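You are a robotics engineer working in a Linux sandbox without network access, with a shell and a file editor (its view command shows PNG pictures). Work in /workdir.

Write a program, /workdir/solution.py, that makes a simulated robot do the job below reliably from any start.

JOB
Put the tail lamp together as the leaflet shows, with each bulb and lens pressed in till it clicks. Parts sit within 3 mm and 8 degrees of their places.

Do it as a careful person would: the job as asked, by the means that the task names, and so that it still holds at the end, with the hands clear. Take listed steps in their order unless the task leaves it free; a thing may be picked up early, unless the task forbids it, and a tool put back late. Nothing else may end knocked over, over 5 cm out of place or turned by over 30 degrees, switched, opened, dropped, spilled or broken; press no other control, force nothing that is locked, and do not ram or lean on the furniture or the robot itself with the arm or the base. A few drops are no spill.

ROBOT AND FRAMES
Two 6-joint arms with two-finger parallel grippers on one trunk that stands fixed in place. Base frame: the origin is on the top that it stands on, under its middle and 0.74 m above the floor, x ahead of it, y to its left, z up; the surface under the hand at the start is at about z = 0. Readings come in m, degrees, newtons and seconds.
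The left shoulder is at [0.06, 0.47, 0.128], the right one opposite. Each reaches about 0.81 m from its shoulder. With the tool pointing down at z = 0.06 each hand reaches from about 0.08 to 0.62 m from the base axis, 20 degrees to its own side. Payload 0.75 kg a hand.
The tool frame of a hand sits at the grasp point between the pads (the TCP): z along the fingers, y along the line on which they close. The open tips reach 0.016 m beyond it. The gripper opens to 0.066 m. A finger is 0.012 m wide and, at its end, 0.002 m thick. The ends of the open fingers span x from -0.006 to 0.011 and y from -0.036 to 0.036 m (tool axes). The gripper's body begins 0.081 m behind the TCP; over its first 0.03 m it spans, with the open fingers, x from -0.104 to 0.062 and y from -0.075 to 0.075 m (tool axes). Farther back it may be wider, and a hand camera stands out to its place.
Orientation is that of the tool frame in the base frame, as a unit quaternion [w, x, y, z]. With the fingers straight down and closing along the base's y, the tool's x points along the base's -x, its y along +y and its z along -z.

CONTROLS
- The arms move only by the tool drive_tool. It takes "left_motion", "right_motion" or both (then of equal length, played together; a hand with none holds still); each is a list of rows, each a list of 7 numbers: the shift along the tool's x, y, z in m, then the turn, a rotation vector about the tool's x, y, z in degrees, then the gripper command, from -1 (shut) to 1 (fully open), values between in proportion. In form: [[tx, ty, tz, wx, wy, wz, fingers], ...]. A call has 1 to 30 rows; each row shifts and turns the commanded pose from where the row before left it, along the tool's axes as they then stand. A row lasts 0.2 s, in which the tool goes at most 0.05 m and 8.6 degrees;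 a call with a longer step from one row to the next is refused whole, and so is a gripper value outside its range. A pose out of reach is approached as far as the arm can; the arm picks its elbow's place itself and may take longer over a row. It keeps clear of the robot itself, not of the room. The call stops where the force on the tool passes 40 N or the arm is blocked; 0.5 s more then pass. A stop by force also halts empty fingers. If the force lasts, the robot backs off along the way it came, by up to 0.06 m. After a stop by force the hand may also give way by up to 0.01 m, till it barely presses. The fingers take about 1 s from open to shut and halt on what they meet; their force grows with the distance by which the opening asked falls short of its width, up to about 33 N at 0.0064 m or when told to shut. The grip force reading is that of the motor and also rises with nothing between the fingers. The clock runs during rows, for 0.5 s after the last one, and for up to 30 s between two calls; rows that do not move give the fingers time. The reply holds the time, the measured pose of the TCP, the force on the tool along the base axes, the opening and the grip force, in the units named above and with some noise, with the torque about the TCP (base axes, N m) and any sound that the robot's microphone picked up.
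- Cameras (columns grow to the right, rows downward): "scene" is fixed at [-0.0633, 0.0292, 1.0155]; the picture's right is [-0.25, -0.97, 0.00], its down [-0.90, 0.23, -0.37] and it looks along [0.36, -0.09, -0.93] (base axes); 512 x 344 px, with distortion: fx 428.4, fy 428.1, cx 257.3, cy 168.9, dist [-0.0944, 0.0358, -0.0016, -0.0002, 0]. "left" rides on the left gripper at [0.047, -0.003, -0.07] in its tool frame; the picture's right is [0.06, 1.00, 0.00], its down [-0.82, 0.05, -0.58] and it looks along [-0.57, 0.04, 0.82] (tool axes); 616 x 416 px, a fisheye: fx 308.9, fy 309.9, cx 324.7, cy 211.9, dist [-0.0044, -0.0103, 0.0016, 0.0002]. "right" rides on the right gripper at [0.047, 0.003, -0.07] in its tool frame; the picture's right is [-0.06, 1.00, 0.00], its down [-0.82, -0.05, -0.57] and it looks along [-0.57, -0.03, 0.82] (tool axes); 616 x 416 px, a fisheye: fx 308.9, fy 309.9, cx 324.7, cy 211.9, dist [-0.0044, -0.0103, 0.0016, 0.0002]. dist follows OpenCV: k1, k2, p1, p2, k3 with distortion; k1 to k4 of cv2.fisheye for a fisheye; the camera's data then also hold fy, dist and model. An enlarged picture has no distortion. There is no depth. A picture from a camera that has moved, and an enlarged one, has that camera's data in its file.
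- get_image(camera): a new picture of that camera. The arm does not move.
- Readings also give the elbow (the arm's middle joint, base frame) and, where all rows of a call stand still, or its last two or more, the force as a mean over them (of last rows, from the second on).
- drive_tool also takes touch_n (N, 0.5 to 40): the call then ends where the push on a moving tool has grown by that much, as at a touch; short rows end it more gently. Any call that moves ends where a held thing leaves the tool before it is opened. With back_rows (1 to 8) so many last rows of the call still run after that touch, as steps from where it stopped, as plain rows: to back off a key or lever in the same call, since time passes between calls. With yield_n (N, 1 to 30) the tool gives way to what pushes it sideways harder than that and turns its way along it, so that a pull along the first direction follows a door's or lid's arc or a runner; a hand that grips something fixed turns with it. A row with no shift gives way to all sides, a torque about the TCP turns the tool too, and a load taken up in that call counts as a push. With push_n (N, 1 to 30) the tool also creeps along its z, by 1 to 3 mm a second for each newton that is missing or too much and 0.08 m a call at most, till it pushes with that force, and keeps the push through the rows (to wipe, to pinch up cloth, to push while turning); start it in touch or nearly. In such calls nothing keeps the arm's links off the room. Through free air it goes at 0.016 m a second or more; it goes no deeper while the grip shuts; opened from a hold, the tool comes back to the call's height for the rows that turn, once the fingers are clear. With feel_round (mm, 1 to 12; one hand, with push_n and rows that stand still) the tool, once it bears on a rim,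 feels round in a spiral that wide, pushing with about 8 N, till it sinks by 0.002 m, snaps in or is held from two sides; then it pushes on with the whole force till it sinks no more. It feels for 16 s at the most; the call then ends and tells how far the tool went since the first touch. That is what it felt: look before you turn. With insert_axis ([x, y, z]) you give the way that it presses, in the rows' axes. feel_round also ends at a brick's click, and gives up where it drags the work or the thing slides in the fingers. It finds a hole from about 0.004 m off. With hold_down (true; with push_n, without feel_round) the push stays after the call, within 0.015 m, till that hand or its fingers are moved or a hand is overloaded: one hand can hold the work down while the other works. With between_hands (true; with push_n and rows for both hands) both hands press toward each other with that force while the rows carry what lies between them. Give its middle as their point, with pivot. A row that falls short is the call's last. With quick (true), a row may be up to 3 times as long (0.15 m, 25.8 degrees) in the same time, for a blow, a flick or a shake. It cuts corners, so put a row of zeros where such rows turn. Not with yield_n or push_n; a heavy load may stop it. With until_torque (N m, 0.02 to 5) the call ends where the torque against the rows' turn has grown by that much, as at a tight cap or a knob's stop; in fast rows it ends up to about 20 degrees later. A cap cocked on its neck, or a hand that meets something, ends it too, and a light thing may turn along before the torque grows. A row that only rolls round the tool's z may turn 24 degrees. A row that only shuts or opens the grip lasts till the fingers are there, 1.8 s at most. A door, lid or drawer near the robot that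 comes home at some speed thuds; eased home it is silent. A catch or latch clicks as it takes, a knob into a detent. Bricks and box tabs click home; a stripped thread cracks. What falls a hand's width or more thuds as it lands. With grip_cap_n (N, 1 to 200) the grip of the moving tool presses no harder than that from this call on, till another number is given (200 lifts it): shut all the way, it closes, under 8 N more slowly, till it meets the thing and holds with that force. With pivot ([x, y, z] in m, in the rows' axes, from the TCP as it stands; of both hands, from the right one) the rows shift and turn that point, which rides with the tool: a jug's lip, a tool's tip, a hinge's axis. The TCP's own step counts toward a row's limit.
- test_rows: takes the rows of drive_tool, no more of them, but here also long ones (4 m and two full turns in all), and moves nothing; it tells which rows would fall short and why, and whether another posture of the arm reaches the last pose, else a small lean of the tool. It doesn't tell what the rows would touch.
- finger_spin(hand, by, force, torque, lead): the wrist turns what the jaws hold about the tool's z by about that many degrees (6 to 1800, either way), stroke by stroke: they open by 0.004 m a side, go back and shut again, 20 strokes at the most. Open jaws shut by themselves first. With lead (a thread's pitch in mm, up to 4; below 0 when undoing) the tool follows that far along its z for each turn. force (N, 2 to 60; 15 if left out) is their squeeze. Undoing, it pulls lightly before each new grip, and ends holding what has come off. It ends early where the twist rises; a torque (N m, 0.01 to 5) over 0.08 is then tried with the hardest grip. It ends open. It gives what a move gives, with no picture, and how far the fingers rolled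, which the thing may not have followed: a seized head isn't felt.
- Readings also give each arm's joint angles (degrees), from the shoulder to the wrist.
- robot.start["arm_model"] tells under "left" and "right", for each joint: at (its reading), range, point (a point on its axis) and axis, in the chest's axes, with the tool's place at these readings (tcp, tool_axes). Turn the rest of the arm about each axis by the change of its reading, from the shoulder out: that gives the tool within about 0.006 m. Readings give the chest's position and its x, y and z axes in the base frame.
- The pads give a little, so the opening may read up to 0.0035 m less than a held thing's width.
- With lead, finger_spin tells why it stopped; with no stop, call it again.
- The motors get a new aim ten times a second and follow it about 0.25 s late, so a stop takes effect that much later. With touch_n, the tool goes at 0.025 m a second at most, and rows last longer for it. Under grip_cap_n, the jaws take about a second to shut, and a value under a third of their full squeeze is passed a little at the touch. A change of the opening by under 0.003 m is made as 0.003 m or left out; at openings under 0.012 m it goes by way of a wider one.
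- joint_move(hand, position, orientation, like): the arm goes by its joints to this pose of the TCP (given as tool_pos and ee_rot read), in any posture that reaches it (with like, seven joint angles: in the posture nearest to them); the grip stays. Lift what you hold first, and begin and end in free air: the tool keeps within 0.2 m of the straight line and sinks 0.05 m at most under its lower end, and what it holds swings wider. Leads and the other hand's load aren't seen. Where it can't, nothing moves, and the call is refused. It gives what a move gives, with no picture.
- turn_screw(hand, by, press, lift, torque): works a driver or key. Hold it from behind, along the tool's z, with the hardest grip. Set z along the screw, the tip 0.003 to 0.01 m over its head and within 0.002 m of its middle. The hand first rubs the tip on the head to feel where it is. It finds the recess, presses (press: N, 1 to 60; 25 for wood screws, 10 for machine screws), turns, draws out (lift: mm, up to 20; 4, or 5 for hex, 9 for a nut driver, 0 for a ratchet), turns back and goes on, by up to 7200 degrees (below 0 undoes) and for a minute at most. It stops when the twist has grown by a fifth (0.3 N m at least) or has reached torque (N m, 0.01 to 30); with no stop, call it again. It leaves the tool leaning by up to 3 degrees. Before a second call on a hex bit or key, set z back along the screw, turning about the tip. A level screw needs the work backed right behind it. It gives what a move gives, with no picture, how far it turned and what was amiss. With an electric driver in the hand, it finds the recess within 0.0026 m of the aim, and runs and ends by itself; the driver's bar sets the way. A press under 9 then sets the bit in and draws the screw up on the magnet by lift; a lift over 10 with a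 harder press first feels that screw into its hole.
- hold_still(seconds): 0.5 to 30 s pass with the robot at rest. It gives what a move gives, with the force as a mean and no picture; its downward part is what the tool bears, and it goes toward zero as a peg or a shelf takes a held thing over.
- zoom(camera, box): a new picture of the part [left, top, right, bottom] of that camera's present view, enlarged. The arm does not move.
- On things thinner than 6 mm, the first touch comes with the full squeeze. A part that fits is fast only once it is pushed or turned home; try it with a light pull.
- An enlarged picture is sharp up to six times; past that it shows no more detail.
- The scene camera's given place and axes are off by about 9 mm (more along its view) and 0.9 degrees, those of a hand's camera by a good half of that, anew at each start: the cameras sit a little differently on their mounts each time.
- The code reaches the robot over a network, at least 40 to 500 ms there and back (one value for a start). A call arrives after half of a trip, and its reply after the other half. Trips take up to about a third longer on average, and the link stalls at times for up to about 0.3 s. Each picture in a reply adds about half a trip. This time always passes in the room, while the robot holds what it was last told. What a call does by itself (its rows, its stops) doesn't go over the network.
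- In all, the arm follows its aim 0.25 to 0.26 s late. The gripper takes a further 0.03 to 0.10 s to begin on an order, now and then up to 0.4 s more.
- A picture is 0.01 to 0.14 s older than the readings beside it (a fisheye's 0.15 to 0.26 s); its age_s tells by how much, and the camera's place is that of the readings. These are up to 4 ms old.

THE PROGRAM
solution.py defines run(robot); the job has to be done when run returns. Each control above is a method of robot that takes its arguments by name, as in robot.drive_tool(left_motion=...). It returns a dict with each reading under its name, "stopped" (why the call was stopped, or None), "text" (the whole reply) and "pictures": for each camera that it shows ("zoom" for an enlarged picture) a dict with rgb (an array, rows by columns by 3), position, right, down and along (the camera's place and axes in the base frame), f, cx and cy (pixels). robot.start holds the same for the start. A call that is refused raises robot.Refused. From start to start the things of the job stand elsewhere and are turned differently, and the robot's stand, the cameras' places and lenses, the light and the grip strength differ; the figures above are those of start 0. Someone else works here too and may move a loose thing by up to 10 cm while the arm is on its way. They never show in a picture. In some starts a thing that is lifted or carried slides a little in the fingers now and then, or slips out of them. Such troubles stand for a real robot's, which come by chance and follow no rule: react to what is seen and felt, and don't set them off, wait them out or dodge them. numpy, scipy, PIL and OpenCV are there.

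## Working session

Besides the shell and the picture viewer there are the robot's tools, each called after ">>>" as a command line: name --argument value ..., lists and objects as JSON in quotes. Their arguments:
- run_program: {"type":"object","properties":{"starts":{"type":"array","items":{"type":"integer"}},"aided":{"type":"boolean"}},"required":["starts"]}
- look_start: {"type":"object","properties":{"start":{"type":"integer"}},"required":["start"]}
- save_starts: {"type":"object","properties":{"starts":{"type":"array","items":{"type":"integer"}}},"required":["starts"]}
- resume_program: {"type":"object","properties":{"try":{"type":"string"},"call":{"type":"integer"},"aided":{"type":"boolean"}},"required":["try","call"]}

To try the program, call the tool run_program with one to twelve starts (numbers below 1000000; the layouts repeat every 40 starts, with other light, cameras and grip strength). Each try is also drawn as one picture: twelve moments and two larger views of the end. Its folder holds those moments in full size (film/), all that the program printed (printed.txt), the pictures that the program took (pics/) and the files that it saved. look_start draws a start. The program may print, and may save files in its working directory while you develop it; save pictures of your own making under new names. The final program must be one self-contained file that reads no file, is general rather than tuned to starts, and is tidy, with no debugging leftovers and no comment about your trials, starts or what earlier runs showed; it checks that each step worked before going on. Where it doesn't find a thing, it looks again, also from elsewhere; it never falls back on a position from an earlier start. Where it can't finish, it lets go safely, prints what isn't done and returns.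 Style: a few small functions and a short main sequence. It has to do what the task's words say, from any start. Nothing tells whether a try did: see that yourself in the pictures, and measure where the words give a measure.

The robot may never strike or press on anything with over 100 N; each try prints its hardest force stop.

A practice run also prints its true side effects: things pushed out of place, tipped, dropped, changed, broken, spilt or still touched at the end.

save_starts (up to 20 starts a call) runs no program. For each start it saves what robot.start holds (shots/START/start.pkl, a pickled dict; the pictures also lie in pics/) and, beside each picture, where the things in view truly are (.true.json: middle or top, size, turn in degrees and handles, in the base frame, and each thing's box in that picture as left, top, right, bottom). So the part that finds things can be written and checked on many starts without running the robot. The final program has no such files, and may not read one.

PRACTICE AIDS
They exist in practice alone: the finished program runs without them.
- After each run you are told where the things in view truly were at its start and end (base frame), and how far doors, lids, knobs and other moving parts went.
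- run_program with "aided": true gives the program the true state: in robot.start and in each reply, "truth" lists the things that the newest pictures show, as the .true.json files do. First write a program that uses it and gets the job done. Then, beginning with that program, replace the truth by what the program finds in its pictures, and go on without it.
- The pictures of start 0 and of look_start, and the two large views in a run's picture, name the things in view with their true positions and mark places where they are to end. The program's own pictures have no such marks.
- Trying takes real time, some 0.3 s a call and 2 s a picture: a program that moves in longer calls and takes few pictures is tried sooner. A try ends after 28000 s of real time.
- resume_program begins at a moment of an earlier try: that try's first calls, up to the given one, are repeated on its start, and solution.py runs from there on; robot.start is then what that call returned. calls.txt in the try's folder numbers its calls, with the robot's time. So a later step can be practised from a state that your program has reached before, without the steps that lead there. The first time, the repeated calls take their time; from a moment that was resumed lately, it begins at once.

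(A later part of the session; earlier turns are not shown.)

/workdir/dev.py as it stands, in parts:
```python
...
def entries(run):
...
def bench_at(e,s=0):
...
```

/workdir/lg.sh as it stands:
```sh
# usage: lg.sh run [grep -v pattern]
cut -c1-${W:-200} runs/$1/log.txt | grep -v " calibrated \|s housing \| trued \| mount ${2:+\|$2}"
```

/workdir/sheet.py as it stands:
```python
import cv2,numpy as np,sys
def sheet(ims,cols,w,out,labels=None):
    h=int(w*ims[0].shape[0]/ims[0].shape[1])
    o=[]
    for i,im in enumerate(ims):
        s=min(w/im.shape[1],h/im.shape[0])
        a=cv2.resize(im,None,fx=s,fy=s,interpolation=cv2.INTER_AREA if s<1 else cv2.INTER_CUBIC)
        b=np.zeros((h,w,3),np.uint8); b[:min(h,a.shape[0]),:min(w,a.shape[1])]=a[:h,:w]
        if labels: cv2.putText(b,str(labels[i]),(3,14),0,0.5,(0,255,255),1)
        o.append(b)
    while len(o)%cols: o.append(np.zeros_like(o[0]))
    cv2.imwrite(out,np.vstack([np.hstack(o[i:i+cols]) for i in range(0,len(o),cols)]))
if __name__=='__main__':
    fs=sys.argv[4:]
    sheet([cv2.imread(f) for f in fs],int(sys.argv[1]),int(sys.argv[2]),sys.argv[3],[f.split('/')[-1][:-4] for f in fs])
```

```bash
cd /workdir && cat src/f_find.py src/g_plan.py
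```

```text
# ---------------------------------------------------------------- finding things

LEVEL = np.array([10, 10, 1, 0.4, 0.4, 6])                   # the slack of a thing that stands on the table
LOOSE = np.array([15, 15, 15, 3, 3, 5])                      # the same, seen by a camera whose pose is in doubt


def turned(pose, yaws):
    return [shift(*pose[:3, 3]) @ turn('z', yaw) @ frame(pose[:3, :3]) for yaw in yaws]


def levelled(pose):
    return shift(*pose[:2, 3]) @ turn('z', heading(pose[:, 0]))


def best_fit(views, shape, guesses, slack, others=(), reaches=(6, 4, 2.5, 1.2, 0.6), **options):
    """The best fit from several guesses, each tried with a long and a short first reach."""
    return max((fit(views, shape, guess, slack, others, reaches[first:], **options) for guess in guesses for first in (0, 2)),
               key=lambda f: f.quality)


def find_fixture(view, shape, guess, span, yaws, slack, cell, others=()):
    best = search(view, shape, turned(guess, yaws), span, cell)[0]
    return Fit(fit([view], shape, best.pose, slack, others, np.array([2.5, 1.5, 0.8, 0.4]) * cell).pose, best.quality)


def calibrate_mount(bench, arm):
    """Finds where the camera really sits by looking at the open fingers."""
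    view, shape = bench.look(arm, apply(arm.tool, (0, 0, 10)), 46), Shape(fingers(WIDEST), 1.5)
    view.pose, view.arms, camera = arm.given_mount, (), arm.given_mount
    guesses = [camera @ shift(x, 0, z) @ inv(camera) for x in (-3, 3) for z in (-12, 0, 12)]
    found = best_fit([view], shape, guesses, np.array([3, 3, 8, 0.3, 0.3, 0.3]), axes=camera)
    arm.mount = inv(found.pose) @ camera
    log('mount', arm.name, found.quality, untwist(inv(camera) @ arm.mount))


def calibrate_joints(bench, sightings, mounts):
    """Finds the joints' zeros and the housing's pose that agree best with how the hands' cameras saw the housing."""
    def errors(x):
        housing = shift(*x[24:26]) @ turn('z', x[26])
        misses = [untwist(inv(housing) @ arm.fk(read + x[k:k + 6]) @ twist(x[k + 6:k + 12]) @ mounts[k // 12] @ seen)
                  / (0.5, 0.5, 0.5, 0.2, 0.2, 0.2) for arm, read, seen in sightings for k in [12 * bench.arms.index(arm)]]
        return np.r_[np.ravel(misses), x[:24] / np.tile([2] * 6 + [0.4] * 6, 2)]

    x = least_squares(errors, np.r_[np.zeros(24), bench.housing[:2, 3], heading(bench.housing[:, 0])], loss='soft_l1').x
    for arm, mount, own in zip(bench.arms, mounts, x[:24].reshape(2, 12)):
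        arm.zero, arm.mount = own[:6], twist(own[6:]) @ mount
    bench.things['housing'] = HOUSING, shift(*x[24:26]) @ turn('z', x[26])
    log('calibrated', x, np.sqrt((errors(x)[:-24].reshape(-1, 6) ** 2).mean(0)))


def calibrate(bench):
    """Each hand looks at the housing from several sides."""
    sightings, mounts = [], [arm.mount for arm in bench.arms]
    for arm in bench.arms:
        for yaw, lean, y, distance in ((0, 0, 40, 260), (-90, -25, 40, 200), (90, -30, 20, 220), (180, 25, 60, 190), (-90, 40, -30, 190)):
            point, wanted = apply(bench.housing, (0, y * arm.side, 25)), turn('z', yaw * arm.side) @ turn('y', lean) @ DOWN
            bench.vantage(arm, point, distance, lambda way, q: norm(untwist(inv(wanted) @ arm.fk(q))[3:]))
            view = bench.look(arm, point, 130)
            found = find_fixture(view, HOUSING, bench.housing, 60, range(-9, 10, 3), LOOSE, 2.5)
            log('housing', arm.name, found.quality, untwist(inv(bench.housing) @ found.pose), view=view, pose=found.pose)
            if found.quality > 0.5:
                sightings.append((arm, arm.read, inv(view.pose) @ found.pose))
                calibrate_joints(bench, sightings, mounts)
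        bench.park(arm)


def trued(bench, view):
    """The view, with its camera's pose corrected by where it shows the housing."""
    found = fit([view], HOUSING, bench.housing, np.array([1.5, 1.5, 1.5, 0.4, 0.4, 0.4]), bench.bodies('housing'),
                reaches=(3, 1.5, 0.7), axes=shift(*apply(view.pose, (0, 0, 80))))
    log('trued', found.quality, untwist(inv(bench.housing) @ found.pose), view=view, pose=found.pose)
    if found.quality > 0.3:
        view.pose = bench.housing @ inv(found.pose) @ view.pose
    return view


def ribs_run_across(view, pose):
    """Whether the ribs on an indicator lens run along the x of this pose."""
    top = np.moveaxis(np.mgrid[-20:20:1, -20:20:1, 39:40], 0, -1)[:, :, 0]
    tones = view.tones(view.project(apply(pose, top)), 0.5 * view.scale(pose[:3, 3]))[0]
    return abs(np.diff(tones.mean(0), 2, axis=0)).sum() > abs(np.diff(tones.mean(1), 2, axis=0)).sum()


def spot(bench, view, part, point, span):
    """The places within span of a point where the view shows a part like this one, the likeliest first."""
    poses = [shift(*point[:2]) @ turn('z', yaw) @ part.resting() for yaw in range(0, part.period, part.period // 24)]
    others = [body for name, body in bench.things.items() if name not in (part.name, 'housing', 'rack')]
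    places, white = [], np.median(view.rgb[::8, ::8], (0, 1))
    for pose, quality in search(view, part.shape, poses, span, 1.3 if part.is_bulb else 2):
        middle = apply(pose, part.shape.middle)
        inside = middle + (apply(pose, part.shape.points) - middle) * 0.7
        rgb = (view.rgb[tuple(np.clip(view.project(inside), 0, view.size - 1).astype(int).T[::-1])] + 5) / white
        tints = -np.diff(rgb) / rgb.sum(1, keepdims=True)
        tint = np.median(tints[tints.sum(1) >= np.median(tints.sum(1))], 0)
        sight = view.eye, unit(middle - view.eye)[None]
        if np.isinf(cast(others, *sight)[0][0]):
            likelihood = 1 if cast([bench.things['housing']], *sight)[1][0] in ('table', 'wood') else 0.75
            places.append(Fit(pose, quality * likelihood * (1 - 0.5 * min(1, (norm(tint - part.tint) / 0.3) ** 2))))
            log('tint', quality, tint, middle)
    return sorted(places, key=lambda f: -f.quality)


def inspect(bench, part, point):
    """Looks for a part near a point with a hand's camera, and finds how it lies; gives the views that show it."""
    for _ in range(2):
        arm = bench.arms[int(point[1] < 0)]
        bench.park(bench.other(arm))
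        bench.vantage(arm, point, 200, lambda way, q: angle(way, (0, 0, -1)))
        wide = bench.look(arm, point, 160)
        places = spot(bench, wide, part, point, 120)
        log('spot', part.name, [(round(float(f.quality), 2), round(norm(apply(f.pose, part.shape.middle) - point))) for f in places[:3]], view=wide)
        if not places or places[0].quality < 0.5:
            return None
        pose, before, point = places[0].pose, point, apply(places[0].pose, part.shape.middle)
        if norm(point - before) < 40:
            break
    views, others = [bench.look(arm, point, part.shape.radius + 15)], bench.bodies(part.name)
    if part.is_bulb:
        aside = unit(point - views[0].eye)
        bench.put(part, pose)
        bench.vantage(arm, point, 160, lambda way, q: abs(angle(way, aside) - 40) + 30 * abs(way @ pose[:3, 2]), 20)
        views.append(bench.look(arm, point, part.shape.radius + 20))
        guesses = [shift(*aside / aside[2] * rise) @ pose @ turn('z', roll) for roll in range(0, 180, 45) for rise in (0, 10)]
        found = best_fit(views, part.shape, guesses, np.array([5, 5, 5, 15, 15, 8]), others)
    else:
        found = best_fit(views, part.shape, [pose], LEVEL, others)
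        if part.period == 90 and not ribs_run_across(views[0], found.pose):
            found = best_fit(views, part.shape, [found.pose @ turn('z', 90)], LEVEL, others)
    log('examined', part.name, found.quality, apply(found.pose, part.shape.middle), found.pose[2, :3], views=views, pose=found.pose)
    if found.quality < 0.65:
        return None
    bench.put(part, found.pose)
    return views


def scan(bench):
    """Enlarged views of the whole table by the scene's camera, each with its middle."""
    for arm in bench.arms:
        bench.park(arm)
    return [(bench.look(None, point, 230), point) for point in np.array(list(product((100, 400), (-340, 0, 340), [0])))]


def sightings(bench, part, tiles):
    return sorted((place for view, point in tiles for place in spot(bench, view, part, point, 190)), key=lambda f: -f.quality)


def places_to_look(bench, part):
    """Where a part was last seen, then where the scene's camera shows its like, then all over the table."""
    yield from [bench.middle(part)] * 2
    yield from (apply(place.pose, part.shape.middle) for place in sightings(bench, part, scan(bench))[:3])
    yield from np.array(list(product((280, 100, 450), (200, 400, 0, -200, -400), [10])))


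def find(bench, part):
    for point in places_to_look(bench, part):
        try:
            if views := inspect(bench, part, point):
                return views
        except Trouble as trouble:
            log('no look', trouble)
    raise Trouble('did not find the ' + part.name)


def survey(bench):
    """Finds all that is on the table, and the errors of the arms and cameras."""
    for arm in bench.arms:
        arm.anchor()
        arm.follow([np.r_[arm.q[0], PARK[1:5], arm.q[5]], PARK])
        calibrate_mount(bench, arm)
    view = bench.look(None, np.array((280, 0, 0)), 300)
    seen = levelled(find_fixture(view, HOUSING, shift(280), 150, range(-21, 22, 3), LEVEL, 2).pose)
    view = bench.look(None, apply(seen, (200, 0, 0)), 400)
    leaflet = levelled(find_fixture(view, LEAFLET, seen @ shift(240), 200, range(-24, 25, 3), LEVEL, 4).pose)
    bench.things = {'housing': (HOUSING, seen), 'leaflet': (LEAFLET, leaflet @ shift(-30))}
    calibrate(bench)
    bench.scene.pose = bench.housing @ inv(seen) @ bench.scene.pose
    for name, shape, guess, point, span in (('leaflet', LEAFLET, bench.housing @ inv(seen) @ leaflet, (-96, 0, 0), 24),
                                            ('rack', RACK, bench.housing @ shift(-90, 250), (0, 0, 20), 100)):
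        bench.vantage(bench.arms[0], apply(guess, point), 330, lambda way, q: angle(way, (0.6, 0, -1)), 100)
        view = bench.look(bench.arms[0], apply(guess, point), 260)
        found = find_fixture(view, shape, guess, span, range(-9, 10, 3), LEVEL, 3)
        log('fixture', name, found.quality, untwist(inv(guess) @ found.pose), found.pose[:2, 3], view=view, pose=found.pose)
        bench.things[name] = shape, levelled(found.pose)
    tiles = scan(bench)
    for part in sorted(PARTS, key=lambda part: -part.shape.radius):
        bench.put(part, sightings(bench, part, tiles)[0].pose)
    log('scanned', views=[view for view, _ in tiles])
    for part in sorted(PARTS, key=lambda part: bench.middle(part)[1]):
        find(bench, part)
    for left, right in (PARTS[2:4], PARTS[5:7]):
        if bench.middle(left)[1] < bench.middle(right)[1]:
            bench.things[left.name], bench.things[right.name] = bench.things[right.name], bench.things[left.name]
    log('surveyed')


# ---------------------------------------------------------------- choosing grasps

PAD, BACK = 2.1, 50                                          # the fingertips' middle along the tool's x; the run-up to a grasp
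Grip = namedtuple('Grip', 'holds costs width gap')           # tool poses on a part, the width they pinch, the opening before
Carry = namedtuple('Carry', 'cost arm hold grip goal is_seat')


def clears_table(tools, gap):
    return (tools[..., 2, :3] @ hand_shape(gap).corners.T).min(-1) + tools[..., 2, 3] > 1


def pinches(pose, across, width, gap, bites, cost=0, side=0, yaw=0, slide=0):
    """Holds that close along the y of across, at any lean, and that tilt, turn and slide off it by up to so much."""
    steps = np.linspace(-1, 1, 7)
    askew = np.unique([(side * u, yaw * v, slide * w) for u in steps for v in steps for w in steps[::3] if u * u + v * v <= 1], axis=0)
    side, yaw, slide, lean, flip, bite = np.array([(*a, *b) for a in askew for b in product(range(-65, 66, 5), (0, 180), bites)]).T
    holds = (across @ shift(slide) @ turn('x', side) @ turn('z', yaw) @ turn('y', lean) @ turn('z', flip)
             @ DOWN @ shift(-PAD, 0, bite - TIP))
    usable = clears_table(pose @ holds, gap)
    return Grip(holds[usable], (cost + np.hypot(side, yaw) / 2 + abs(slide) / 8 + 8 * (1 - bite / bites[0]))[usable], width, gap)


def grips(part, pose):
    """The ways to hold a part that lies so: first the plain one, then makeshifts that only serve to shift it."""
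    width, bites = part.width, part.bites
    if part.is_bulb:
        up, length = turn('z', heading(pose[2])) @ turn('y', 90), round(2 * part.shape.middle[2])
        yield pinches(pose, shift(z=part.grip) @ up, width, width + 12, bites, side=21)
        yield pinches(pose, shift(z=part.grip) @ up, width, width + 6, bites, 6, side=33, yaw=18)
        yield pinches(pose, shift(z=length / 2) @ up @ turn('z', 90), length, length + 10, bites, 10, side=9, yaw=12)
        return
    across = shift(z=part.grip) @ turn('z', 90)
    yield pinches(pose, across, width, min(WIDEST, width + 14), bites)
    if part.shape is INDICATOR_LENS:
        yield pinches(pose, shift(z=part.grip), width - 2, WIDEST, bites, 2, side=18, yaw=18)
    yield pinches(pose, across, width, WIDEST, bites, 2, side=15, yaw=18, slide=part.shape.corners[:, 1].max() - 18)
    if part.shape is REFLECTOR:
        yield from (pinches(pose, shift(0, y, 24.5), 2, 14, (2,), 10, yaw=9, slide=8) for y in (-47, 47))


def strain(arm, tools, gap):
    """How awkward it is to come to, and to lift from, each of these tool poses; infinite where that cannot be done."""
    q = arm.ik(np.stack([tools @ shift(z=-BACK), tools, shift(z=BACK) @ tools])) - arm.zero
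    spare = np.minimum(q - LOW, HIGH - q).min(0)
    cost = 10 * (np.maximum(0, 1 - spare / (4, 10, 15, 20, 25, 25)) ** 2).sum(-1) + 20 * (1 + tools[..., 2, 2])
    return np.where((spare > 0.6).all(-1) & (np.ptp(q, axis=0) < 60).all(-1) & clears_table(tools, gap), cost, np.inf)


def crowding(bench, arm, part, tool, gap):
    """What it costs that other things lie near the hand on its way to and from a tool pose."""
    path = arm.ik(np.array([tool @ shift(z=-BACK), tool @ shift(z=-BACK / 3), tool, shift(z=BACK / 2) @ tool]))
    obstacles = [(ROOM, np.eye(4)), *bench.bodies(part.name)]
    room = clearance([body for q in path for body in arm.bodies(q, gap)], obstacles, 6)
    return 6 - room if room > 0.9 else np.inf


def effort(bench, part, poses, grip):
    """The cost, for each arm, of each hold on the part in these poses; only the 300 likeliest are tried."""
    tools = poses[..., None, :, :] @ grip.holds
    rough = np.array([strain(arm, tools, grip.gap) for arm in bench.arms])
    costs = np.full(rough.shape, np.inf)
    for index in zip(*np.unravel_index(np.argsort(rough + grip.costs, None)[:min(300, np.isfinite(rough).sum())], rough.shape)):
        costs[index] = rough[index] + crowding(bench, bench.arms[index[0]], part, tools[index[1:]], grip.gap)
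    return costs


def least(costs):
    return np.unravel_index(costs.argmin(), costs.shape)


def best_holds(grip, costs, count):
    best = np.argsort(costs.min(0))[:min(count, max(1, np.isfinite(costs).any(0).sum()))]
    return grip._replace(holds=grip.holds[best], costs=grip.costs[best]), costs[:, best]


def free_spots(bench, part):
    """Places on the table with room for a part, the nearest to the housing first."""
    disc = Shape([('free', block(part.shape.radius, part.shape.radius, 0, 20, 0.6 * part.shape.radius))], 8)
    spots = [shift(x, y) for x in range(110, 480, 35) for y in range(-385, 386, 35)]
    spots = [spot for spot in spots if clearance([(disc, spot)], bench.bodies(part.name)) > 22]
    return np.array(sorted(spots, key=lambda spot: norm((spot - bench.housing)[:2, 3] * (1, 0.5)))[:50])


def relays(bench, part, grip, costs):
    """Carries to a free spot, each with the cost of getting the part from there to its seat added."""
    spots, seats = free_spots(bench, part), bench.seats(part, part.rest)
    for change in (0, -20, 20, -40, 40) if part.is_bulb else (0,):
        resting = part.resting(90 - heading(bench.pose(part)[2]) + change)
        poses = (spots[:, None] @ turn('z', range(0, 360, 24)) @ resting).reshape(-1, 4, 4)
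        goals = shift(z=0.5 + abs(change) / 10) @ poses
        onward = next(grips(part, resting))
        onward, onward_costs = best_holds(onward, onward.costs + effort(bench, part, seats, onward).min(1), 30)
        there = costs[:, None] + np.array([strain(arm, goals[:, None] @ grip.holds, grip.gap) for arm in bench.arms])
        away = onward_costs[:, None] + np.array([strain(arm, poses[:, None] @ onward.holds, onward.gap) for arm in bench.arms])
        hopeless = 200 + norm((poses - seats[0])[:, :2, 3], axis=1)
        for n in np.argsort(there.min((0, 2)) + np.minimum(away.min((0, 2)), hopeless))[:25]:
            (a, g), (b, h) = least(there[:, n]), least(away[:, n])
            rest = min(hopeless[n], away[b, n, h] + crowding(bench, bench.arms[b], part, poses[n] @ onward.holds[h], onward.gap))
            cost = there[a, n, g] + crowding(bench, bench.arms[a], part, goals[n] @ grip.holds[g], grip.gap) + rest
            yield Carry(cost + abs(change) / 5, bench.arms[a], grip.holds[g], grip, goals[n], False)


def plan(bench, part, patience):
    """The best carry for a part: straight to its seat if that costs less than patience, else maybe to a free spot."""
    pose, seats, ways = bench.pose(part), bench.seats(part, part.rest), grips(part, bench.pose(part))
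    grip = next(ways)
    costs = grip.costs + effort(bench, part, pose, grip)
    direct = costs[:, None] + effort(bench, part, seats, grip._replace(costs=costs.min(0)))
    hand, way, hold = least(direct)
    carries = [Carry(direct.min(), bench.arms[hand], grip.holds[hold], grip, seats[way], True)]
    if direct.min() > patience:
        makeshifts = [(other, other.costs + effort(bench, part, pose, other)) for other in (ways if costs.min() > 20 else ())]
        carries += relays(bench, part, *best_holds(*min([(grip, costs), *makeshifts], key=lambda pair: pair[1].min(initial=np.inf)), 60))
    carry = min(carries, key=lambda c: c.cost)
    if np.isinf(carry.cost):
        raise Trouble('found no way to take hold of the ' + part.name)
    return carry
```

```bash
cd /workdir && cat src/h_work.py src/z_log.py
```

```text
# ---------------------------------------------------------------- handling the parts

Load = namedtuple('Load', 'part pose width source')          # what a hand holds, its pose on the tool, the width pinched, the carry back


def holds_on(arm):
    return -5 < arm.gap - arm.load.width < 6


def check_hold(arm):
    if not holds_on(arm):
        raise Trouble('the fingers do not hold the ' + arm.load.part.name)


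def take(bench, part, carry, views):
    """Looks at the part once more from close by, grasps it and lifts it."""
    arm, before = carry.arm, bench.pose(part)
    bench.park(bench.other(arm))
    bench.travel(arm, arm.ik(before @ carry.hold @ shift(z=-BACK)))
    arm.grip(carry.grip.gap)
    view = bench.look(arm, bench.middle(part), part.shape.radius + 20)
    slack = np.array([3, 3, 1.5, 4, 4, 3] if part.is_bulb else [3, 3, 1, 0.5, 0.5, 2])
    alone = best_fit([view], part.shape, [before], slack, bench.bodies(part.name))
    found = fit([view, *views], part.shape, alone.pose, slack, bench.bodies(part.name), (3, 1.5, 0.7), play=1.5)
    log('pregrasp', part.name, alone.quality, found.quality, untwist(inv(before) @ found.pose), views=[view], pose=found.pose)
    if alone.quality < 0.5:
        raise Trouble(f'the {part.name} is not where it was')
    bench.put(part, found.pose)
    tool = shift(*apply(found.pose, (0, 0, part.grip)) - apply(before, (0, 0, part.grip))) @ before @ carry.hold
    arm.settle(tool @ shift(z=-carry.grip.width / 4 - 14), 1.5)
    arm.settle(tool)
    arm.grip(0, grip_cap_n=part.squeeze)
    off_centre = (inv(found.pose) @ arm.tool)[:3, 1] @ (inv(found.pose) @ arm.tool - carry.hold)[:3, 3]
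    arm.load = Load(part, shift(y=off_centre) @ inv(arm.tool) @ found.pose, carry.grip.width, carry._replace(goal=found.pose))
    log('gripped', part.name, arm.gap, arm.reply[arm.name + '_finger_force'], untwist(inv(tool) @ arm.tool))
    check_hold(arm)
    arm.glide(shift(z=BACK) @ arm.tool)
    check_hold(arm)


def measure(bench, arm, lookers):
    """Finds anew how the part sits in the hand, as the cameras of these arms see it against the housing."""
    part, pose = arm.load.part, bench.pose(arm.load.part)
    check_hold(arm)
    views = [trued(bench, bench.look(looker, apply(pose, (0, 0, 5)), part.shape.radius + 50)) for looker in lookers]
    slack = np.array([3, 3, 3, 6, 6, 8] if part.is_bulb else [3, 3, 3, 3, 3, 3])
    found = best_fit(views, part.shape, [bench.pose(part)], slack, bench.bodies(part.name), play=0.3)
    log('measured', part.name, found.quality, untwist(inv(pose) @ found.pose), untwist(inv(bench.housing) @ found.pose), views=views, pose=found.pose)
    if found.quality < 0.5:
        raise Trouble(f'could not see how the {part.name} sits in the hand')
    arm.load = arm.load._replace(pose=inv(arm.tool) @ found.pose)
    return found.pose


def watch(bench, arm, point):
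    """Brings the other hand's camera to see a point from the side; gives the arms that see it."""
    own = unit(point - (arm.tool @ arm.mount)[:3, 3])
    with suppress(Trouble):
        bench.vantage(bench.other(arm), point, 140, lambda way, q: abs(angle(way, (0, 0, -1)) - 55) + abs(angle(way, own) - 90) / 2, 8)
        return [arm, bench.other(arm)]
    return [arm]


def let_go(bench, arm, gap):
    part = arm.load.part
    bench.put(part, bench.pose(part))
    arm.grip(gap)
    arm.load = None
    arm.glide(arm.tool @ shift(z=-BACK))


def set_down(bench, carry):
    """Lays the held part down gently, however it may have slid in the fingers."""
    arm, tool, corners = carry.arm, carry.goal @ carry.hold, carry.arm.load.part.shape.corners
    tool = shift(z=max(0, apply(carry.goal, corners)[:, 2].min() - apply(tool @ arm.load.pose, corners)[:, 2].min())) @ tool
    bench.travel(arm, arm.ik(shift(z=BACK) @ tool))
    arm.settle(shift(z=8) @ tool, 2)
    arm.glide(tool, 3)
    let_go(bench, arm, carry.grip.gap)


def line_up(bench, arm, goal, lookers, tolerance):
    """Brings the held part to a pose in free air, correcting by what the cameras see."""
    for _ in range(4):
        arm.settle(goal @ inv(arm.load.pose), 0.7 * tolerance)
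        miss = untwist(inv(goal) @ measure(bench, arm, lookers))
        if norm(miss[:2]) < tolerance and norm(miss[3:]) < (5 if arm.load.part.is_bulb else 2):
            return


def insert(bench, part, carry):
    """Lowers the held part into its place, and lets go only when it is seen to be in."""
    arm, hover, entry = carry.arm, *(shift(z=height - part.rest) @ carry.goal for height in (part.hover, part.entry + 3))
    bench.travel(arm, arm.ik(hover @ carry.hold))
    lookers = watch(bench, arm, entry[:3, 3]) if part.is_bulb else [arm]
    measure(bench, arm, lookers)
    line_up(bench, arm, hover, lookers, 2)
    for aside in ((0, 0), (0, 0), (1, 0), (-1, 0), (0, 1), (0, -1)):
        line_up(bench, arm, shift(*aside) @ entry, lookers, 0.9)
        arm.glide(shift(*aside, -1) @ carry.goal @ inv(arm.load.pose), 3, 2)
        log('lowered', arm.reply[arm.name + '_force'], (bench.pose(part) - carry.goal)[:3, 3])
        miss = untwist(inv(carry.goal) @ measure(bench, arm, lookers))
        if miss[2] < (5 if part.is_bulb else 2) and norm(miss[:2]) < 2.5:
            return let_go(bench, arm, carry.grip.gap)
        arm.glide(shift(z=part.entry + 4 - bench.pose(part)[2, 3]) @ arm.tool)
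    raise Trouble(f'the {part.name} did not go in')


def look_in_place(bench, part, arm):
    """Finds how a part sits in its place; tells how far its foot is from home, and the error of the arm's pose."""
    view = trued(bench, bench.look(arm, bench.middle(part), part.shape.radius + 50))
    home = min(bench.seats(part, part.seat), key=lambda seat: norm(seat - bench.pose(part)))
    found = best_fit([view], part.shape, [home], np.array([1, 1, 2, 2, 2, 2]), bench.bodies(part.name))
    log('in place', part.name, found.quality, untwist(inv(home) @ found.pose), views=[view], pose=found.pose)
    return found, arm.tool @ arm.mount @ inv(view.pose)


def press(bench, part):
    """Presses on top of a part with the fingertips, harder and harder, till it snaps in."""
    gap, top = 7 if part.is_bulb else 30, shift(z=part.shape.corners[:, 2].max() - part.is_bulb)
    tools = bench.seats(part, part.rest)[0] @ top @ turn('z', range(0, 360, 15)) @ DOWN @ shift(-PAD, 0, -TIP)
    hand, way = least(np.array([strain(arm, tools, gap) + [crowding(bench, arm, part, tool, gap) for tool in tools] for arm in bench.arms]))
    arm = bench.arms[hand]
    bench.park(bench.other(arm))
    bench.travel(arm, arm.ik(shift(z=25) @ tools[way]))
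    tool = look_in_place(bench, part, arm)[1] @ tools[way]
    arm.grip(gap, grip_cap_n=200)
    arm.settle(shift(z=4) @ tool)
    arm.snaps = 0
    with suppress(Trouble):
        for push in range(4, 41, 4):
            arm.glide(shift(z=-3) @ tool, 3, push)
            log('press', push, arm.reply[arm.name + '_force'], untwist(inv(tool) @ arm.tool)[:3], arm.snaps)
            if arm.snaps:
                break
    arm.opening = 45
    with suppress(Trouble):
        arm.glide(shift(z=30) @ tool)
    arm.grip(WIDEST)
    bench.put(part, min(bench.seats(part, part.seat), key=lambda seat: norm(seat - bench.pose(part))))
    look_in_place(bench, part, arm)
    return arm.snaps


def recover(bench):
    """After a mishap: puts back what a hand still holds, and raises both hands."""
    for arm in bench.arms:
        if arm.load and not holds_on(arm):
            bench.put(arm.load.part, shift(z=15 - bench.middle(arm.load.part)[2]) @ bench.pose(arm.load.part))
            arm.load = None
        if arm.tool[2, 3] < 110:
            arm.glide(shift(z=40) @ arm.tool)
        if arm.load:
            set_down(bench, arm.load.source)
        arm.grip(WIDEST)


def install(bench, part):
    for attempt in range(8):
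        try:
            views = find(bench, part)
            carry = plan(bench, part, 30 + 30 * attempt)
            log('plan', part.name, carry.arm.name, carry.is_seat, carry.cost, round(angle((bench.pose(part) @ carry.hold)[:3, 2], (0, 0, -1))), round(angle((carry.goal @ carry.hold)[:3, 2], (0, 0, -1))), carry.goal[:3, 3])
            take(bench, part, carry, views)
            if not carry.is_seat:
                set_down(bench, carry)
                continue
            insert(bench, part, carry)
            if part.seat == part.rest:
                return look_in_place(bench, part, carry.arm)
            if press(bench, part):
                return
            log('NO SNAP', part.name, show=True)
            return
        except Trouble as trouble:
            log('TROUBLE', part.name, trouble, show=True)
            recover(bench)
    raise Trouble(f'could not put the {part.name} in')


def run(robot):
    robot = Spy(robot)
    bench, left = Bench(robot), [part.name for part in PARTS]
    try:
        survey(bench)
        for part in PARTS:
            install(bench, part)
            left.remove(part.name)
    except (Trouble, robot.Refused) as trouble:
        print(f'Not done: {", ".join(left)} ({trouble}).')
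    for arm in bench.arms:
        with suppress(Trouble, robot.Refused):
            bench.park(arm)


import pickle
np.set_printoptions(precision=1,suppress=True,linewidth=200)
LOG=[];BENCH=[];CLOCK=[None];TEXT=open('log.txt','w');PK=open('log.pkl','wb')
def log(*a,view=None,views=None,show=False,**k):
    t=CLOCK[0].time if CLOCK[0] else 0
    a=tuple(str(x) if isinstance(x,Exception) else x for x in a)
    if a[0]=='tint': return
    if a[0]=='moved': pickle.dump(dict(tag=a,line=f'{CLOCK[0].calls} moved',views=[],**k),PK); return
    line=f'{CLOCK[0].calls if CLOCK[0] else 0} {t:.0f}s '+' '.join(str(round(x,2)) if isinstance(x,float) else str(x) for x in a)
    if a[0] in('measured','in place','examined') and CLOCK[0].truth:
        c=apply(k['pose'],[p for p in PARTS if p.name==a[1]][0].shape.middle); T=[t for t in CLOCK[0].truth if a[1].replace('left ','').replace('right ','') in t['name']]
        if T: t=min(T,key=lambda t:norm(np.array(t['centre'])*1000-c)); line+=f" TRUE {(np.array(t['centre'])*1000).round()} {t['yaw']} {t['tilt']} {t['foot_top_z']}"
    TEXT.write(line+'\n'); TEXT.flush()
    if show: print(line)
    LOG.append(dict(tag=a,line=line,views=[(v.call,v.pose.copy()) for v in (views or ([view] if view else []))],arms=[(a.q,a.gap) for a in BENCH[0].arms] if BENCH else None,zeros=[a.zero for a in BENCH[0].arms] if BENCH else None,mounts=[a.mount for a in BENCH[0].arms] if BENCH else None,things={n:b[1] for n,b in BENCH[0].bodies_by_name().items()} if BENCH else None,true=CLOCK[0].truth if CLOCK[0] else None,**k))
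    pickle.dump(LOG[-1],PK); PK.flush()
class Spy:
    def __init__(s,robot): s.r=robot; s.start=robot.start; s.Refused=robot.Refused; s.calls=0; s.time=0; s.truth={}; CLOCK[0]=s; s.see(robot.start)
    def see(s,r):
        s.time=r.get('time_s',s.time)
        if r.get('truth'): s.truth=r['truth']
    def __getattr__(s,n):
        def f(**k):
            r=getattr(s.r,n)(**k); s.calls+=1; s.see(r)
            for p in r.get('pictures',{}).values(): p['call']=s.calls
            x=[l for l in r['text'].split('\n') if not l.startswith(('left_','right_','chest','time_s','right joints','left joints'))]
            if x and n not in('zoom','get_image','test_rows'): log('told',n,x)
            return r
        return f
_init=View.__init__
def _vinit(self,picture,pose,arms=()): _init(self,picture,pose,arms); self.call=picture.get('call',0)
View.__init__=_vinit
_binit=Bench.__init__
def _bi(self,robot): _binit(self,robot); BENCH[:]=[self]
Bench.__init__=_bi
```

```bash
cd /workdir && cat dev.py t18.py layouts.py; ls runs | tail -30; sh lg.sh 018_start6 | tail -60
```

```text
import glob,json,pickle,os,sys,time
import numpy as np,cv2
from sheet import sheet
def load(*parts):
    ns={}
    for p in parts:
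        f=glob.glob(f'/workdir/src/{p}*.py')[0]; exec(compile(open(f).read(),f,'exec'),ns)
    return ns
globals().update(NS:=load(*os.environ.get('PARTS','a b').split()))
np.set_printoptions(precision=2,suppress=True,linewidth=170)
def pic(path):
    p=json.load(open(path[:-4]+'.json')); p['rgb']=cv2.imread(path)[...,2::-1].copy(); return p
def draw(view,shape,pose,others=(),img=None,scale=1,col=(0,255,0),gamma=.75):
    if img is None: img=cv2.resize((255*(view.rgb[...,::-1]/255)**gamma).astype(np.uint8),None,fx=scale,fy=scale,interpolation=cv2.INTER_CUBIC)
    i,s,c=outline(view,shape,pose,others)
    for p,k in zip(view.project(apply(pose,shape.points[i])),c): cv2.circle(img,tuple((((p+.5)*scale-.5)*8).round().astype(int)),8,col if k.any() else (255,0,255),-1,cv2.LINE_AA,3)
    return img
from collections import namedtuple as _nt
_M=_nt('M','index goal normal weight')
def match1(w,S,T,o,reach):
    m=match(w,S,T,o,reach); k=np.arange(len(m.index)),(np.sqrt(m.weight)*np.exp(-2*(m.offset/reach)**2)).argmax(1) if len(m.index) else np.zeros(0,int)
    return _M(m.index,m.pixels+m.normal*(m.offset[k]/(m.normal**2).sum(1))[:,None],m.normal,m.weight[k])
def with_arms(e):
    arms=[]
    for (q,gap),side in zip(e['arms'],(1,-1)):
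        a=Arm.__new__(Arm); a.side=side; a.gap=gap; arms+=a.bodies(q)
    V=views_of(e)
    for v in V: v.arms=arms
    return V
def things_of(e,*but):
    SH={'housing':HOUSING,'rack':RACK,'leaflet':LEAFLET,**{p.name:p.shape for p in PARTS}}
    return [(SH[n],T) for n,T in e['things'].items() if n not in but]
def bundle(fn,P,free,groups,rounds,spacing=3,prior=3.):
    """groups: dicts(views=[..], args=[..] per view, pose, prior, slack, others); one pose for each group"""
    for reach in rounds:
        cacheS={}
        def S(arg):
            if arg not in cacheS:
                M=Shape(fn(P,*arg),spacing); V=lambda p:np.vstack([c for _,c in fn(p,*arg)]).astype(float)
                smp=lambda c:c[M.ends[:,0]]*(1-M.shares)+c[M.ends[:,1]]*M.shares
                cacheS[arg]=M,[(smp(V({**P,k:P[k]+.01}))-M.points)/.01 for k in free]
            return cacheS[arg]
        A=np.eye(len(free))/prior**2;b=np.zeros(len(free));qs=[];rs=[];back=[]
        for g in groups:
            args=g.get('args',[()]*len(g['views'])); sl=np.array(g['slack'],float); g.setdefault('v',np.zeros(6)); v=g['v']
            ax=g.get('axes',g['prior']); mv=lambda v:ax@twist(v*sl)@inv(ax)@g['prior']
            oth=g.get('others',[()]*len(args))
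            ms=[match1(w,S(a)[0],mv(v),o,reach) for w,a,o in zip(g['views'],args,oth)]
            res=lambda T,k=None:np.concatenate([((w.project(apply(T,S(a)[0].points[m.index]+(0 if k is None else S(a)[1][k][m.index]*.01)))-m.goal)*m.normal).sum(1) for w,a,m in zip(g['views'],args,ms)])
            wt=np.concatenate([m.weight*min(1,60/(1+len(m.index))) for m in ms])
            for _ in range(3):
                r=res(mv(v)); J=np.array([res(mv(v+e))-r for e in np.eye(6)*1e-5]).T*1e5; k=wt/(1+(r/(.4*reach))**2)**2/(.4*reach)**2
                H=J.T@(J*k[:,None])+np.eye(6); v-=np.linalg.solve(H,J.T@(k*r)+v)
            r=res(mv(v)); g['pose']=mv(v); g['q']=np.mean((abs(r)<.4*reach)&(wt>0)); qs.append(g['q']); rs.append(np.median(abs(r[wt>0])))
            if not free: continue
            K=np.array([res(mv(v),i)-r for i in range(len(free))]).T/.01; Hk=J.T@(K*k[:,None])
            A+=K.T@(K*k[:,None])-Hk.T@np.linalg.solve(H,Hk); b+=K.T@(k*r)-Hk.T@np.linalg.solve(H,J.T@(k*r)+v); back.append((v,np.linalg.solve(H,Hk)))
        dx=-np.linalg.solve(A,b) if free else []
        for v,B in back: v-=B@dx
        for k,x in zip(free,dx): P[k]=round(float(P[k]+x),3)
    print(reach,'q',round(np.mean(qs),3),'res',round(np.median(rs),3),' '.join(f'{k}={P[k]:.2f}({s:.2f})' for k,s in zip(free,np.sqrt(np.diag(np.linalg.inv(A))))),flush=True)
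    return P
def entries(run):
    run=run if run.startswith('/') else '/workdir/runs/'+run
    calls=[int(l.split()[0]) for l in open(run+'/calls.txt') if l.split()[-1]=='zoom']
    files=dict(zip(calls,sorted(glob.glob(run+'/pics/*_zoom.png'))))
    f=open(run+'/log.pkl','rb'); L=[]
    try:
        while 1: L.append(pickle.load(f))
    except EOFError: pass
    if isinstance(L[0],list): L=L[0]
    for e in L: e['files']=[files.get(c) for c,_ in e['views']]
    return L
def views_of(e): return [View(pic(f),p.copy()) for f,(_,p) in zip(e['files'],e['views'])]
def closeup(v,S,pose,size=400,margin=8,others=()):
    p=apply(pose,S.middle); c=v.project(p); r=v.scale(p)*(S.radius+margin); k=size/2/r
    M=np.array([[k,0,size/2-c[0]*k],[0,k,size/2-c[1]*k]])
    im=cv2.warpAffine((255*(v.rgb[...,::-1]/255)**.8).astype(np.uint8),M,(size,size),flags=cv2.INTER_CUBIC)
    i,s,ch=outline(v,S,pose,others)
    for q,kk in zip(v.project(apply(pose,S.points[i])),ch): cv2.circle(im,tuple(((M@np.r_[q,1])*8).round().astype(int)),8,(0,255,0) if kk.any() else (255,0,255),-1,cv2.LINE_AA,3)
    return im
def bench_at(e,s=0):
    class R: pass
    r=R(); r.start=pickle.load(open(f'/workdir/shots/{s}/start.pkl','rb')); b=Bench(r); NS['log']=lambda *a,**k:None
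    SH={'housing':HOUSING,'rack':RACK,'leaflet':LEAFLET,**{p.name:p.shape for p in PARTS}}
    b.things={n:(SH[n],T) for n,T in e['things'].items()}
    for k,(a,(q,gap)) in enumerate(zip(b.arms,e['arms'])):
        if 'zeros' in e: a.zero=e['zeros'][k]; a.mount=e['mounts'][k]
        a.read=q-a.zero; a.gap=gap; a.adrift=False
    return b
import os; os.environ['PARTS']='a b c d e f g'
from dev import *
exec(open('layouts.py').read())
NS['log']=lambda *a,**k:None
class R: pass
if not os.path.exists('fix.pkl'):
    F={}
    for s in range(40):
        p=pickle.load(open(f'shots/{s}/start.pkl','rb'))['pictures']['scene']; v=View(p,given_pose(p))
        H=levelled(find_fixture(v,HOUSING,shift(260,0),150,range(-9,10,3),LOOSE,2.5).pose)
        g=search(v,RACK,turned(shift(200,250),(-3,0,3)),130,2.5)[0]; F[s]=H,g.pose; print(s,H[:2,3],round(heading(H[:,0]),1),g.pose[:2,3],round(float(g.quality),2))
    pickle.dump(F,open('fix.pkl','wb'))
F=pickle.load(open('fix.pkl','rb'))
for s in map(int,sys.argv[1:]):
    r=R(); r.start=pickle.load(open(f'shots/{s}/start.pkl','rb')); b=Bench(r)
    b.things=true_things(layout(s)); b.things['housing']=HOUSING,F[s][0]; b.things['rack']=RACK,F[s][1]
    t0=time.time(); out=[]
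    for part in PARTS:
        if part.name not in b.things: continue
        o=[]
        for k in range(3):
            try: c=plan(b,part,30+25*k)
            except Trouble as e: o.append(str(e)[9:20]); break
            lean=lambda T:round(angle(T[:3,2],(0,0,-1)))
            o.append(f"""{c.arm.name[0]}{"" if c.grip.gap in (27,38,57) or c.is_seat else "["+str(c.grip.gap)+"]"}{lean(b.pose(part)@c.hold)}>{lean(c.goal@c.hold)}:{c.cost:.0f}""")
            b.put(part,c.goal)
            if c.is_seat: break
            b.put(part,shift(z=(part.width/2 if part.is_bulb else part.shape.middle[2])-b.middle(part)[2])@c.goal)
        b.put(part,b.seats(part,part.seat)[0]); out.append(' '.join(o))
    print(s,' | '.join(out),round(time.time()-t0),flush=True)
import glob,json
# true layouts from the saved starts (development only)
def layout(s):
    seen={}
    for f in sorted(glob.glob(f'/workdir/shots/{s}/pics/*.true.json')):
        d=json.load(open(f)); d=d if isinstance(d,list) else d.get('things',d)
        for t in d: seen[tuple(t['centre'])]=t
    return list(seen.values())
def true_things(T):
    out={}
    for t in T:
        if t['name']=='leaflet': out['leaflet']=LEAFLET,shift(t['centre'][0]*1000,t['centre'][1]*1000)@turn('z',t['yaw']+90)
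    for key in ('reflector','stop bulb','amber bulb','stop lens','indicator lens'):
        for part,t in zip([p for p in PARTS if key in p.name],sorted([t for t in T if key in t['name']],key=lambda t:-t['centre'][1])):
            c=np.array(t['centre'])*1000
            if part.is_bulb: pose=shift(*c)@turn('z',t['yaw']+(260 if 'stop' in key else 270))@turn('x',t['tilt'])@shift(*-part.shape.middle)
            else: pose=shift(*c[:2])@turn('z',t['yaw']+90)
            out[part.name]=part.shape,pose
    return out
009_start9
010_start0
010_start3
011_start0
011_start3
012_start0
012_start1
012_start3
012_start7
013_start27
014_start29
014_start6
015_start42
015_start44
015_start45
015_start46
015_start48
015_start49
015_start50
015_start51
015_start52
015_start53
015_start54
015_start55
016_start29
016_start6
017_start29
017_start6
018_start29
018_start6
142 280s measured reflector 0.9 [-1.6  0.1  0.1 -0.  -0.3  0. ] [   0.8   -1.4   32.1   -0.7   -0.4 -179.9] TRUE [316.  28.  45.] -90.0 1 [0.031, 0.058]
149 289s measured reflector 0.89 [-1.7 -0.4  0.2 -0.1 -0.  -0.1] [  2.7   0.7  36.8  -0.3  -0.2 179.8] TRUE [318.  31.  49.] -90.0 0 [0.036, 0.062]
150 292s lowered [-8.2, -13.2, 5.0] [ 0.6  3.  10.8]
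151 292s measured reflector 0.88 [-1.8  0.3 -0.1  1.  -0.4  0. ] [   2.4    2.6   31.6    0.1   -0.3 -179.9] TRUE [317.  32.  44.] -90.0 0 [0.031, 0.057]
159 302s measured reflector 0.86 [-1.2 -0.3 -0.3  0.   0.1  0. ] [  1.9  -0.3  33.1   0.1   0.  179.9] TRUE [317.  30.  46.] -90.0 0 [0.033, 0.059]
162 305s measured reflector 0.88 [-1.8 -0.1  0.  -0.1 -0.4 -0.1] [  2.7  -0.3  34.7   0.2  -0.3 179.9] TRUE [318.  30.  47.] -90.0 0 [0.034, 0.06]
169 314s measured reflector 0.9 [-1.7 -0.5  0.   0.   0.1 -0.2] [  2.7   0.9  37.2  -0.1   0.  179.8] TRUE [318.  31.  50.] -90.0 0 [0.037, 0.063]
176 323s measured reflector 0.89 [-1.8 -0.4 -0.1 -0.1 -0.3 -0.2] [  2.1  -0.6  31.9   0.9   0.2 179.9] TRUE [317.  29.  44.] -90.0 1 [0.031, 0.058]
177 326s lowered [-4.0, -6.9, 7.0] [ 2.2  1.1 10.8]
178 326s measured reflector 0.88 [-1.8 -0.3 -0.   0.6 -0.2 -0.1] [  4.    1.4  31.6  -0.5  -0.1 179.9] TRUE [319.  31.  44.] -90.0 0 [0.031, 0.057]
183 332s measured reflector 0.9 [-1.6 -0.1 -0.8  0.1 -0.2  0.2] [   0.2    0.3   33.7   -0.3   -0.1 -179.8] TRUE [315.  30.  46.] -90.0 0 [0.033, 0.059]
190 341s measured reflector 0.89 [-1.4 -0.3 -0.3  0.1  0.1 -0.2] [  0.7   1.1  31.4   0.1   0.4 179.8] TRUE [316.  31.  44.] -90.0 0 [0.031, 0.057]
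197 350s measured reflector 0.89 [-1.7  0.3  0.1 -0.1 -0.3 -0.1] [  0.5  -0.2  33.6   0.6  -0.2 180. ] TRUE [316.  30.  46.] -90.0 0 [0.033, 0.059]
204 359s measured reflector 0.91 [-1.6 -0.3 -0.1  0.  -0.  -0.1] [  0.3  -1.   34.8   0.2   0.4 179.9] TRUE [315.  29.  47.] -90.0 0 [0.034, 0.061]
205 361s lowered [0.2, -0.1, 2.4] [-1.2  0.5  0. ]
206 361s measured reflector 0.89 [-1.6 -0.2 -0.2 -0.2 -0.1 -0.1] [  0.3   0.6  20.7   0.4   0.2 179.9] TRUE [315.  31.  33.] -90.0 0 [0.02, 0.047]
209 366s in place reflector 0.87 [-0.3 -0.6 -0.2  0.1 -0.4 -0.1] TRUE [315.  30.  33.] -90.0 0 [0.02, 0.046]
212 374s spot stop bulb [(0.9, 0), (0.22, 109), (0.21, 104)]
215 380s examined stop bulb 0.89 [147.5 168.1  13. ] [ 0.  1. -0.] TRUE [150. 165.  13.] 176.0 90 [0.0, 0.026]
215 380s plan stop bulb left False 276.02 0 0 [237.8  32.6  13.5]
218 392s pregrasp stop bulb 0.94 0.89 [ 0.   0.2 -0.2  0.  -0.  -0.5]
222 399s gripped stop bulb 24.8 18.7 [-0.2  0.5  0.4 -0.4  0.2 -0.2]
232 419s spot stop bulb [(0.81, 3), (0.35, 146), (0.32, 138)]
235 425s examined stop bulb 0.89 [215.5  36.   12.8] [-0.2  1.   0. ] TRUE [219.  33.  13.] -96.0 90 [-0.002, 0.028]
235 425s plan stop bulb right False 276.08 0 0 [237.8  32.6  13.5]
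239 442s pregrasp stop bulb 0.87 0.85 [ 1.5  0.5 -0.9 -0.3 -0.   0. ]
245 452s gripped stop bulb 24.1 18.2 [ 0.4 -1.3 -0.4  0.4  0.3  0.1]
255 473s spot stop bulb [(0.76, 2), (0.28, 158), (0.18, 79)]
258 478s examined stop bulb 0.44 [213.6  36.3  11.6] [ 0.6 -0.8  0. ] TRUE [139.  92.  13.] 178.0 87 [-0.004, 0.03]
260 483s spot stop bulb [(0.8, 102), (0.27, 115), (0.23, 89)]
262 486s spot stop bulb [(0.82, 1), (0.3, 147), (0.28, 135)]
265 492s examined stop bulb 0.87 [133.4  95.6  13.1] [0.1 1.  0. ] TRUE [137.  93.  13.] -171.0 90 [-0.001, 0.027]
265 492s plan stop bulb left False 283.72 7 7 [237.8  32.6  13.5]
268 504s pregrasp stop bulb 0.89 0.86 [-0.5 -0.3 -0.2 -0.2  0.   0. ]
276 516s gripped stop bulb 24.8 19.4 [ 0.5 -0.5  0.2  0.1 -0.1  0.2]
284 532s spot stop bulb [(0.62, 12), (0.38, 155), (0.32, 140)]
287 536s examined stop bulb 0.86 [215.8  45.9  12.6] [ 0.8  0.6 -0. ] TRUE [219.  43.  13.] -97.0 90 [-0.005, 0.031]
287 536s plan stop bulb right False 276.33 0 0 [237.8  32.6  13.5]
291 553s pregrasp stop bulb 0.87 0.79 [ 1.7 -2.  -0.1  0.2  0.3  0.3]
300 567s gripped stop bulb 24.1 18.4 [ 0.5  0.6 -1.5 -0.3  0.1  0.1]
309 588s spot stop bulb [(0.64, 3), (0.36, 158), (0.21, 112)]
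312 593s examined stop bulb 0.88 [215.5  35.6  12.6] [0.7 0.7 0. ] TRUE [219.  33.  13.] -97.0 90 [-0.006, 0.031]
312 593s plan stop bulb left False 276.32 0 0 [237.8  32.6  13.5]
315 604s pregrasp stop bulb 0.9 0.85 [-0.1 -0.2 -0.2 -0.1  0.1  0.2]
324 618s gripped stop bulb 24.1 19.5 [ 1.   1.6  0.7  0.   0.2 -0. ]
333 633s spot stop bulb [(0.61, 2), (0.23, 136), (0.21, 66)]
336 638s examined stop bulb 0.89 [214.5  36.9  11.9] [ 0.7  0.7 -0. ] TRUE [218.  34.  13.] -97.0 90 [-0.006, 0.031]
336 638s plan stop bulb right False 277.04 0 0 [237.8  32.6  13.5]
340 655s pregrasp stop bulb 0.88 0.81 [ 1.9 -1.7 -0.1 -0.1  0.2 -0.9]
349 669s gripped stop bulb 24.1 19.3 [ 0.6  0.9 -0.3 -0.2  0.1  0.3]
358 689s spot stop bulb [(0.65, 1), (0.37, 158), (0.3, 109)]
361 694s examined stop bulb 0.9 [215.3  34.7  12.6] [0.7 0.7 0. ] TRUE [218.  32.  13.] -97.0 90 [-0.006, 0.031]
361 694s plan stop bulb left False 276.26 0 0 [237.8  32.6  13.5]
364 706s pregrasp stop bulb 0.94 0.88 [ 0.4 -0.1  0.3  0.  -0.   0.3]
371 717s gripped stop bulb 24.1 19.3 [-1.4 -1.6  1.3  0.3 -0.2 -0. ]
380 732s spot stop bulb [(0.7, 3), (0.35, 137), (0.33, 152)]
383 737s examined stop bulb 0.89 [215.3  37.5  13.2] [0.7 0.7 0. ] TRUE [219.  34.  13.] -97.0 90 [-0.005, 0.031]
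383 737s plan stop bulb left False 275.65 0 0 [237.8  32.6  13.5]
386 748s pregrasp stop bulb 0.92 0.89 [ 0.3 -0.  -0.1  0.1  0.   0.2]
395 762s gripped stop bulb 24.1 19.0 [-0.6 -1.8  0.9  0.2 -0.  -0. ]
```

View /workdir/start0/pics/000_scene.png

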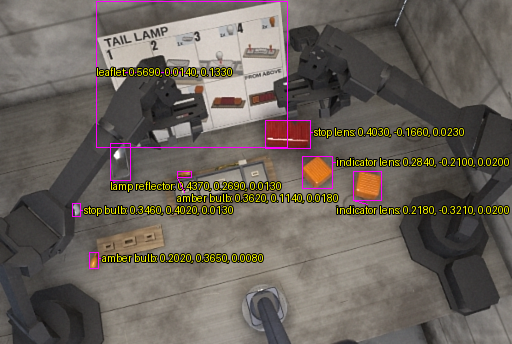

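```bash
cd /workdir && cat > t33.py <<'E'
import os; os.environ['PARTS']='a b c d e f g'
from dev import *
L=entries('018_start6')
i=[k for k,e in enumerate(L) if e['line'].startswith('197 ')][0]
print([e['line'][:60] for e in L[i-8:i+3]])
b=bench_at([e for e in L if e['line'].startswith('197 ')][0])
a=b.arms[1]
calls=open('runs/018_start6/calls.txt').read().split('\n'); print(calls[190:200])
for e in L[i-8:i+3]:
    if e['tag'][0]=='moved': print('moved',e['tag'],e['read'],e['goal'])
    elif e['arms']: print(e['tag'][0],e['arms'][0][0]-e['zeros'][0],e['arms'][1][0]-e['zeros'][1])
E
python3 t33.py
```

```text
['190 341s trued 0.89 [ 0.6 -0.8 -0.9  0.3  0.   0.1]', '190 341s measured reflector 0.89 [-1.4 -0.3 -0.3  0.1  0.1 -', '191 moved', '192 moved', '193 moved', '194 moved', '195 moved', '196 moved', '197 350s trued 0.88 [ 0.6 -0.6 -1.   0.3 -0.   0.1]', '197 350s measured reflector 0.89 [-1.7  0.3  0.1 -0.1 -0.3 -', '198 moved']
['191 342.9 s drive_tool', '192 344.3 s drive_tool', '193 345.6 s drive_tool', '194 347.0 s drive_tool', '195 348.3 s drive_tool', '196 349.6 s drive_tool', '197 349.9 s zoom', '198 351.7 s drive_tool', '199 353.2 s drive_tool', '200 354.5 s drive_tool']
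trued [  3.61 -15.47  89.75   4.37  89.5   -1.02] [ 59.98  44.84  51.32   7.09  82.28 146.83]
measured [  3.61 -15.47  89.75   4.37  89.5   -1.02] [ 59.98  44.84  51.32   7.09  82.28 146.83]
moved ('moved', 'right', 0) [ 60.17  44.32  52.08   7.11  82.02 146.93] [ 60.04  43.96  52.39   7.19  81.86 146.65]
moved ('moved', 'right', 0) [ 60.13  43.9   52.92   7.34  81.56 146.64] [ 60.04  43.96  52.39   7.19  81.86 146.65]
moved ('moved', 'right', 0) [ 60.1   43.99  52.15   7.13  82.41 146.73] [ 60.04  43.96  52.39   7.19  81.86 146.65]
moved ('moved', 'right', 0) [ 60.02  43.92  52.63   7.23  81.87 146.58] [ 60.04  43.96  52.39   7.19  81.86 146.65]
moved ('moved', 'right', 0) [ 60.02  43.95  52.52   7.23  81.95 146.59] [ 60.04  43.96  52.39   7.19  81.86 146.65]
moved ('moved', 'right', 0) [ 60.02  43.94  52.62   7.29  81.61 146.55] [ 60.04  43.96  52.39   7.19  81.86 146.65]
trued [  3.61 -15.47  89.75   4.37  89.5   -1.02] [ 59.84  44.3   51.94   7.36  82.05 146.49]
measured [  3.61 -15.47  89.75   4.37  89.5   -1.02] [ 59.84  44.3   51.94   7.36  82.05 146.49]
moved ('moved', 'right', 0) [ 60.22  43.95  52.57   6.83  81.73 146.82] [ 60.17  44.06  52.22   6.9   81.94 146.83]
```

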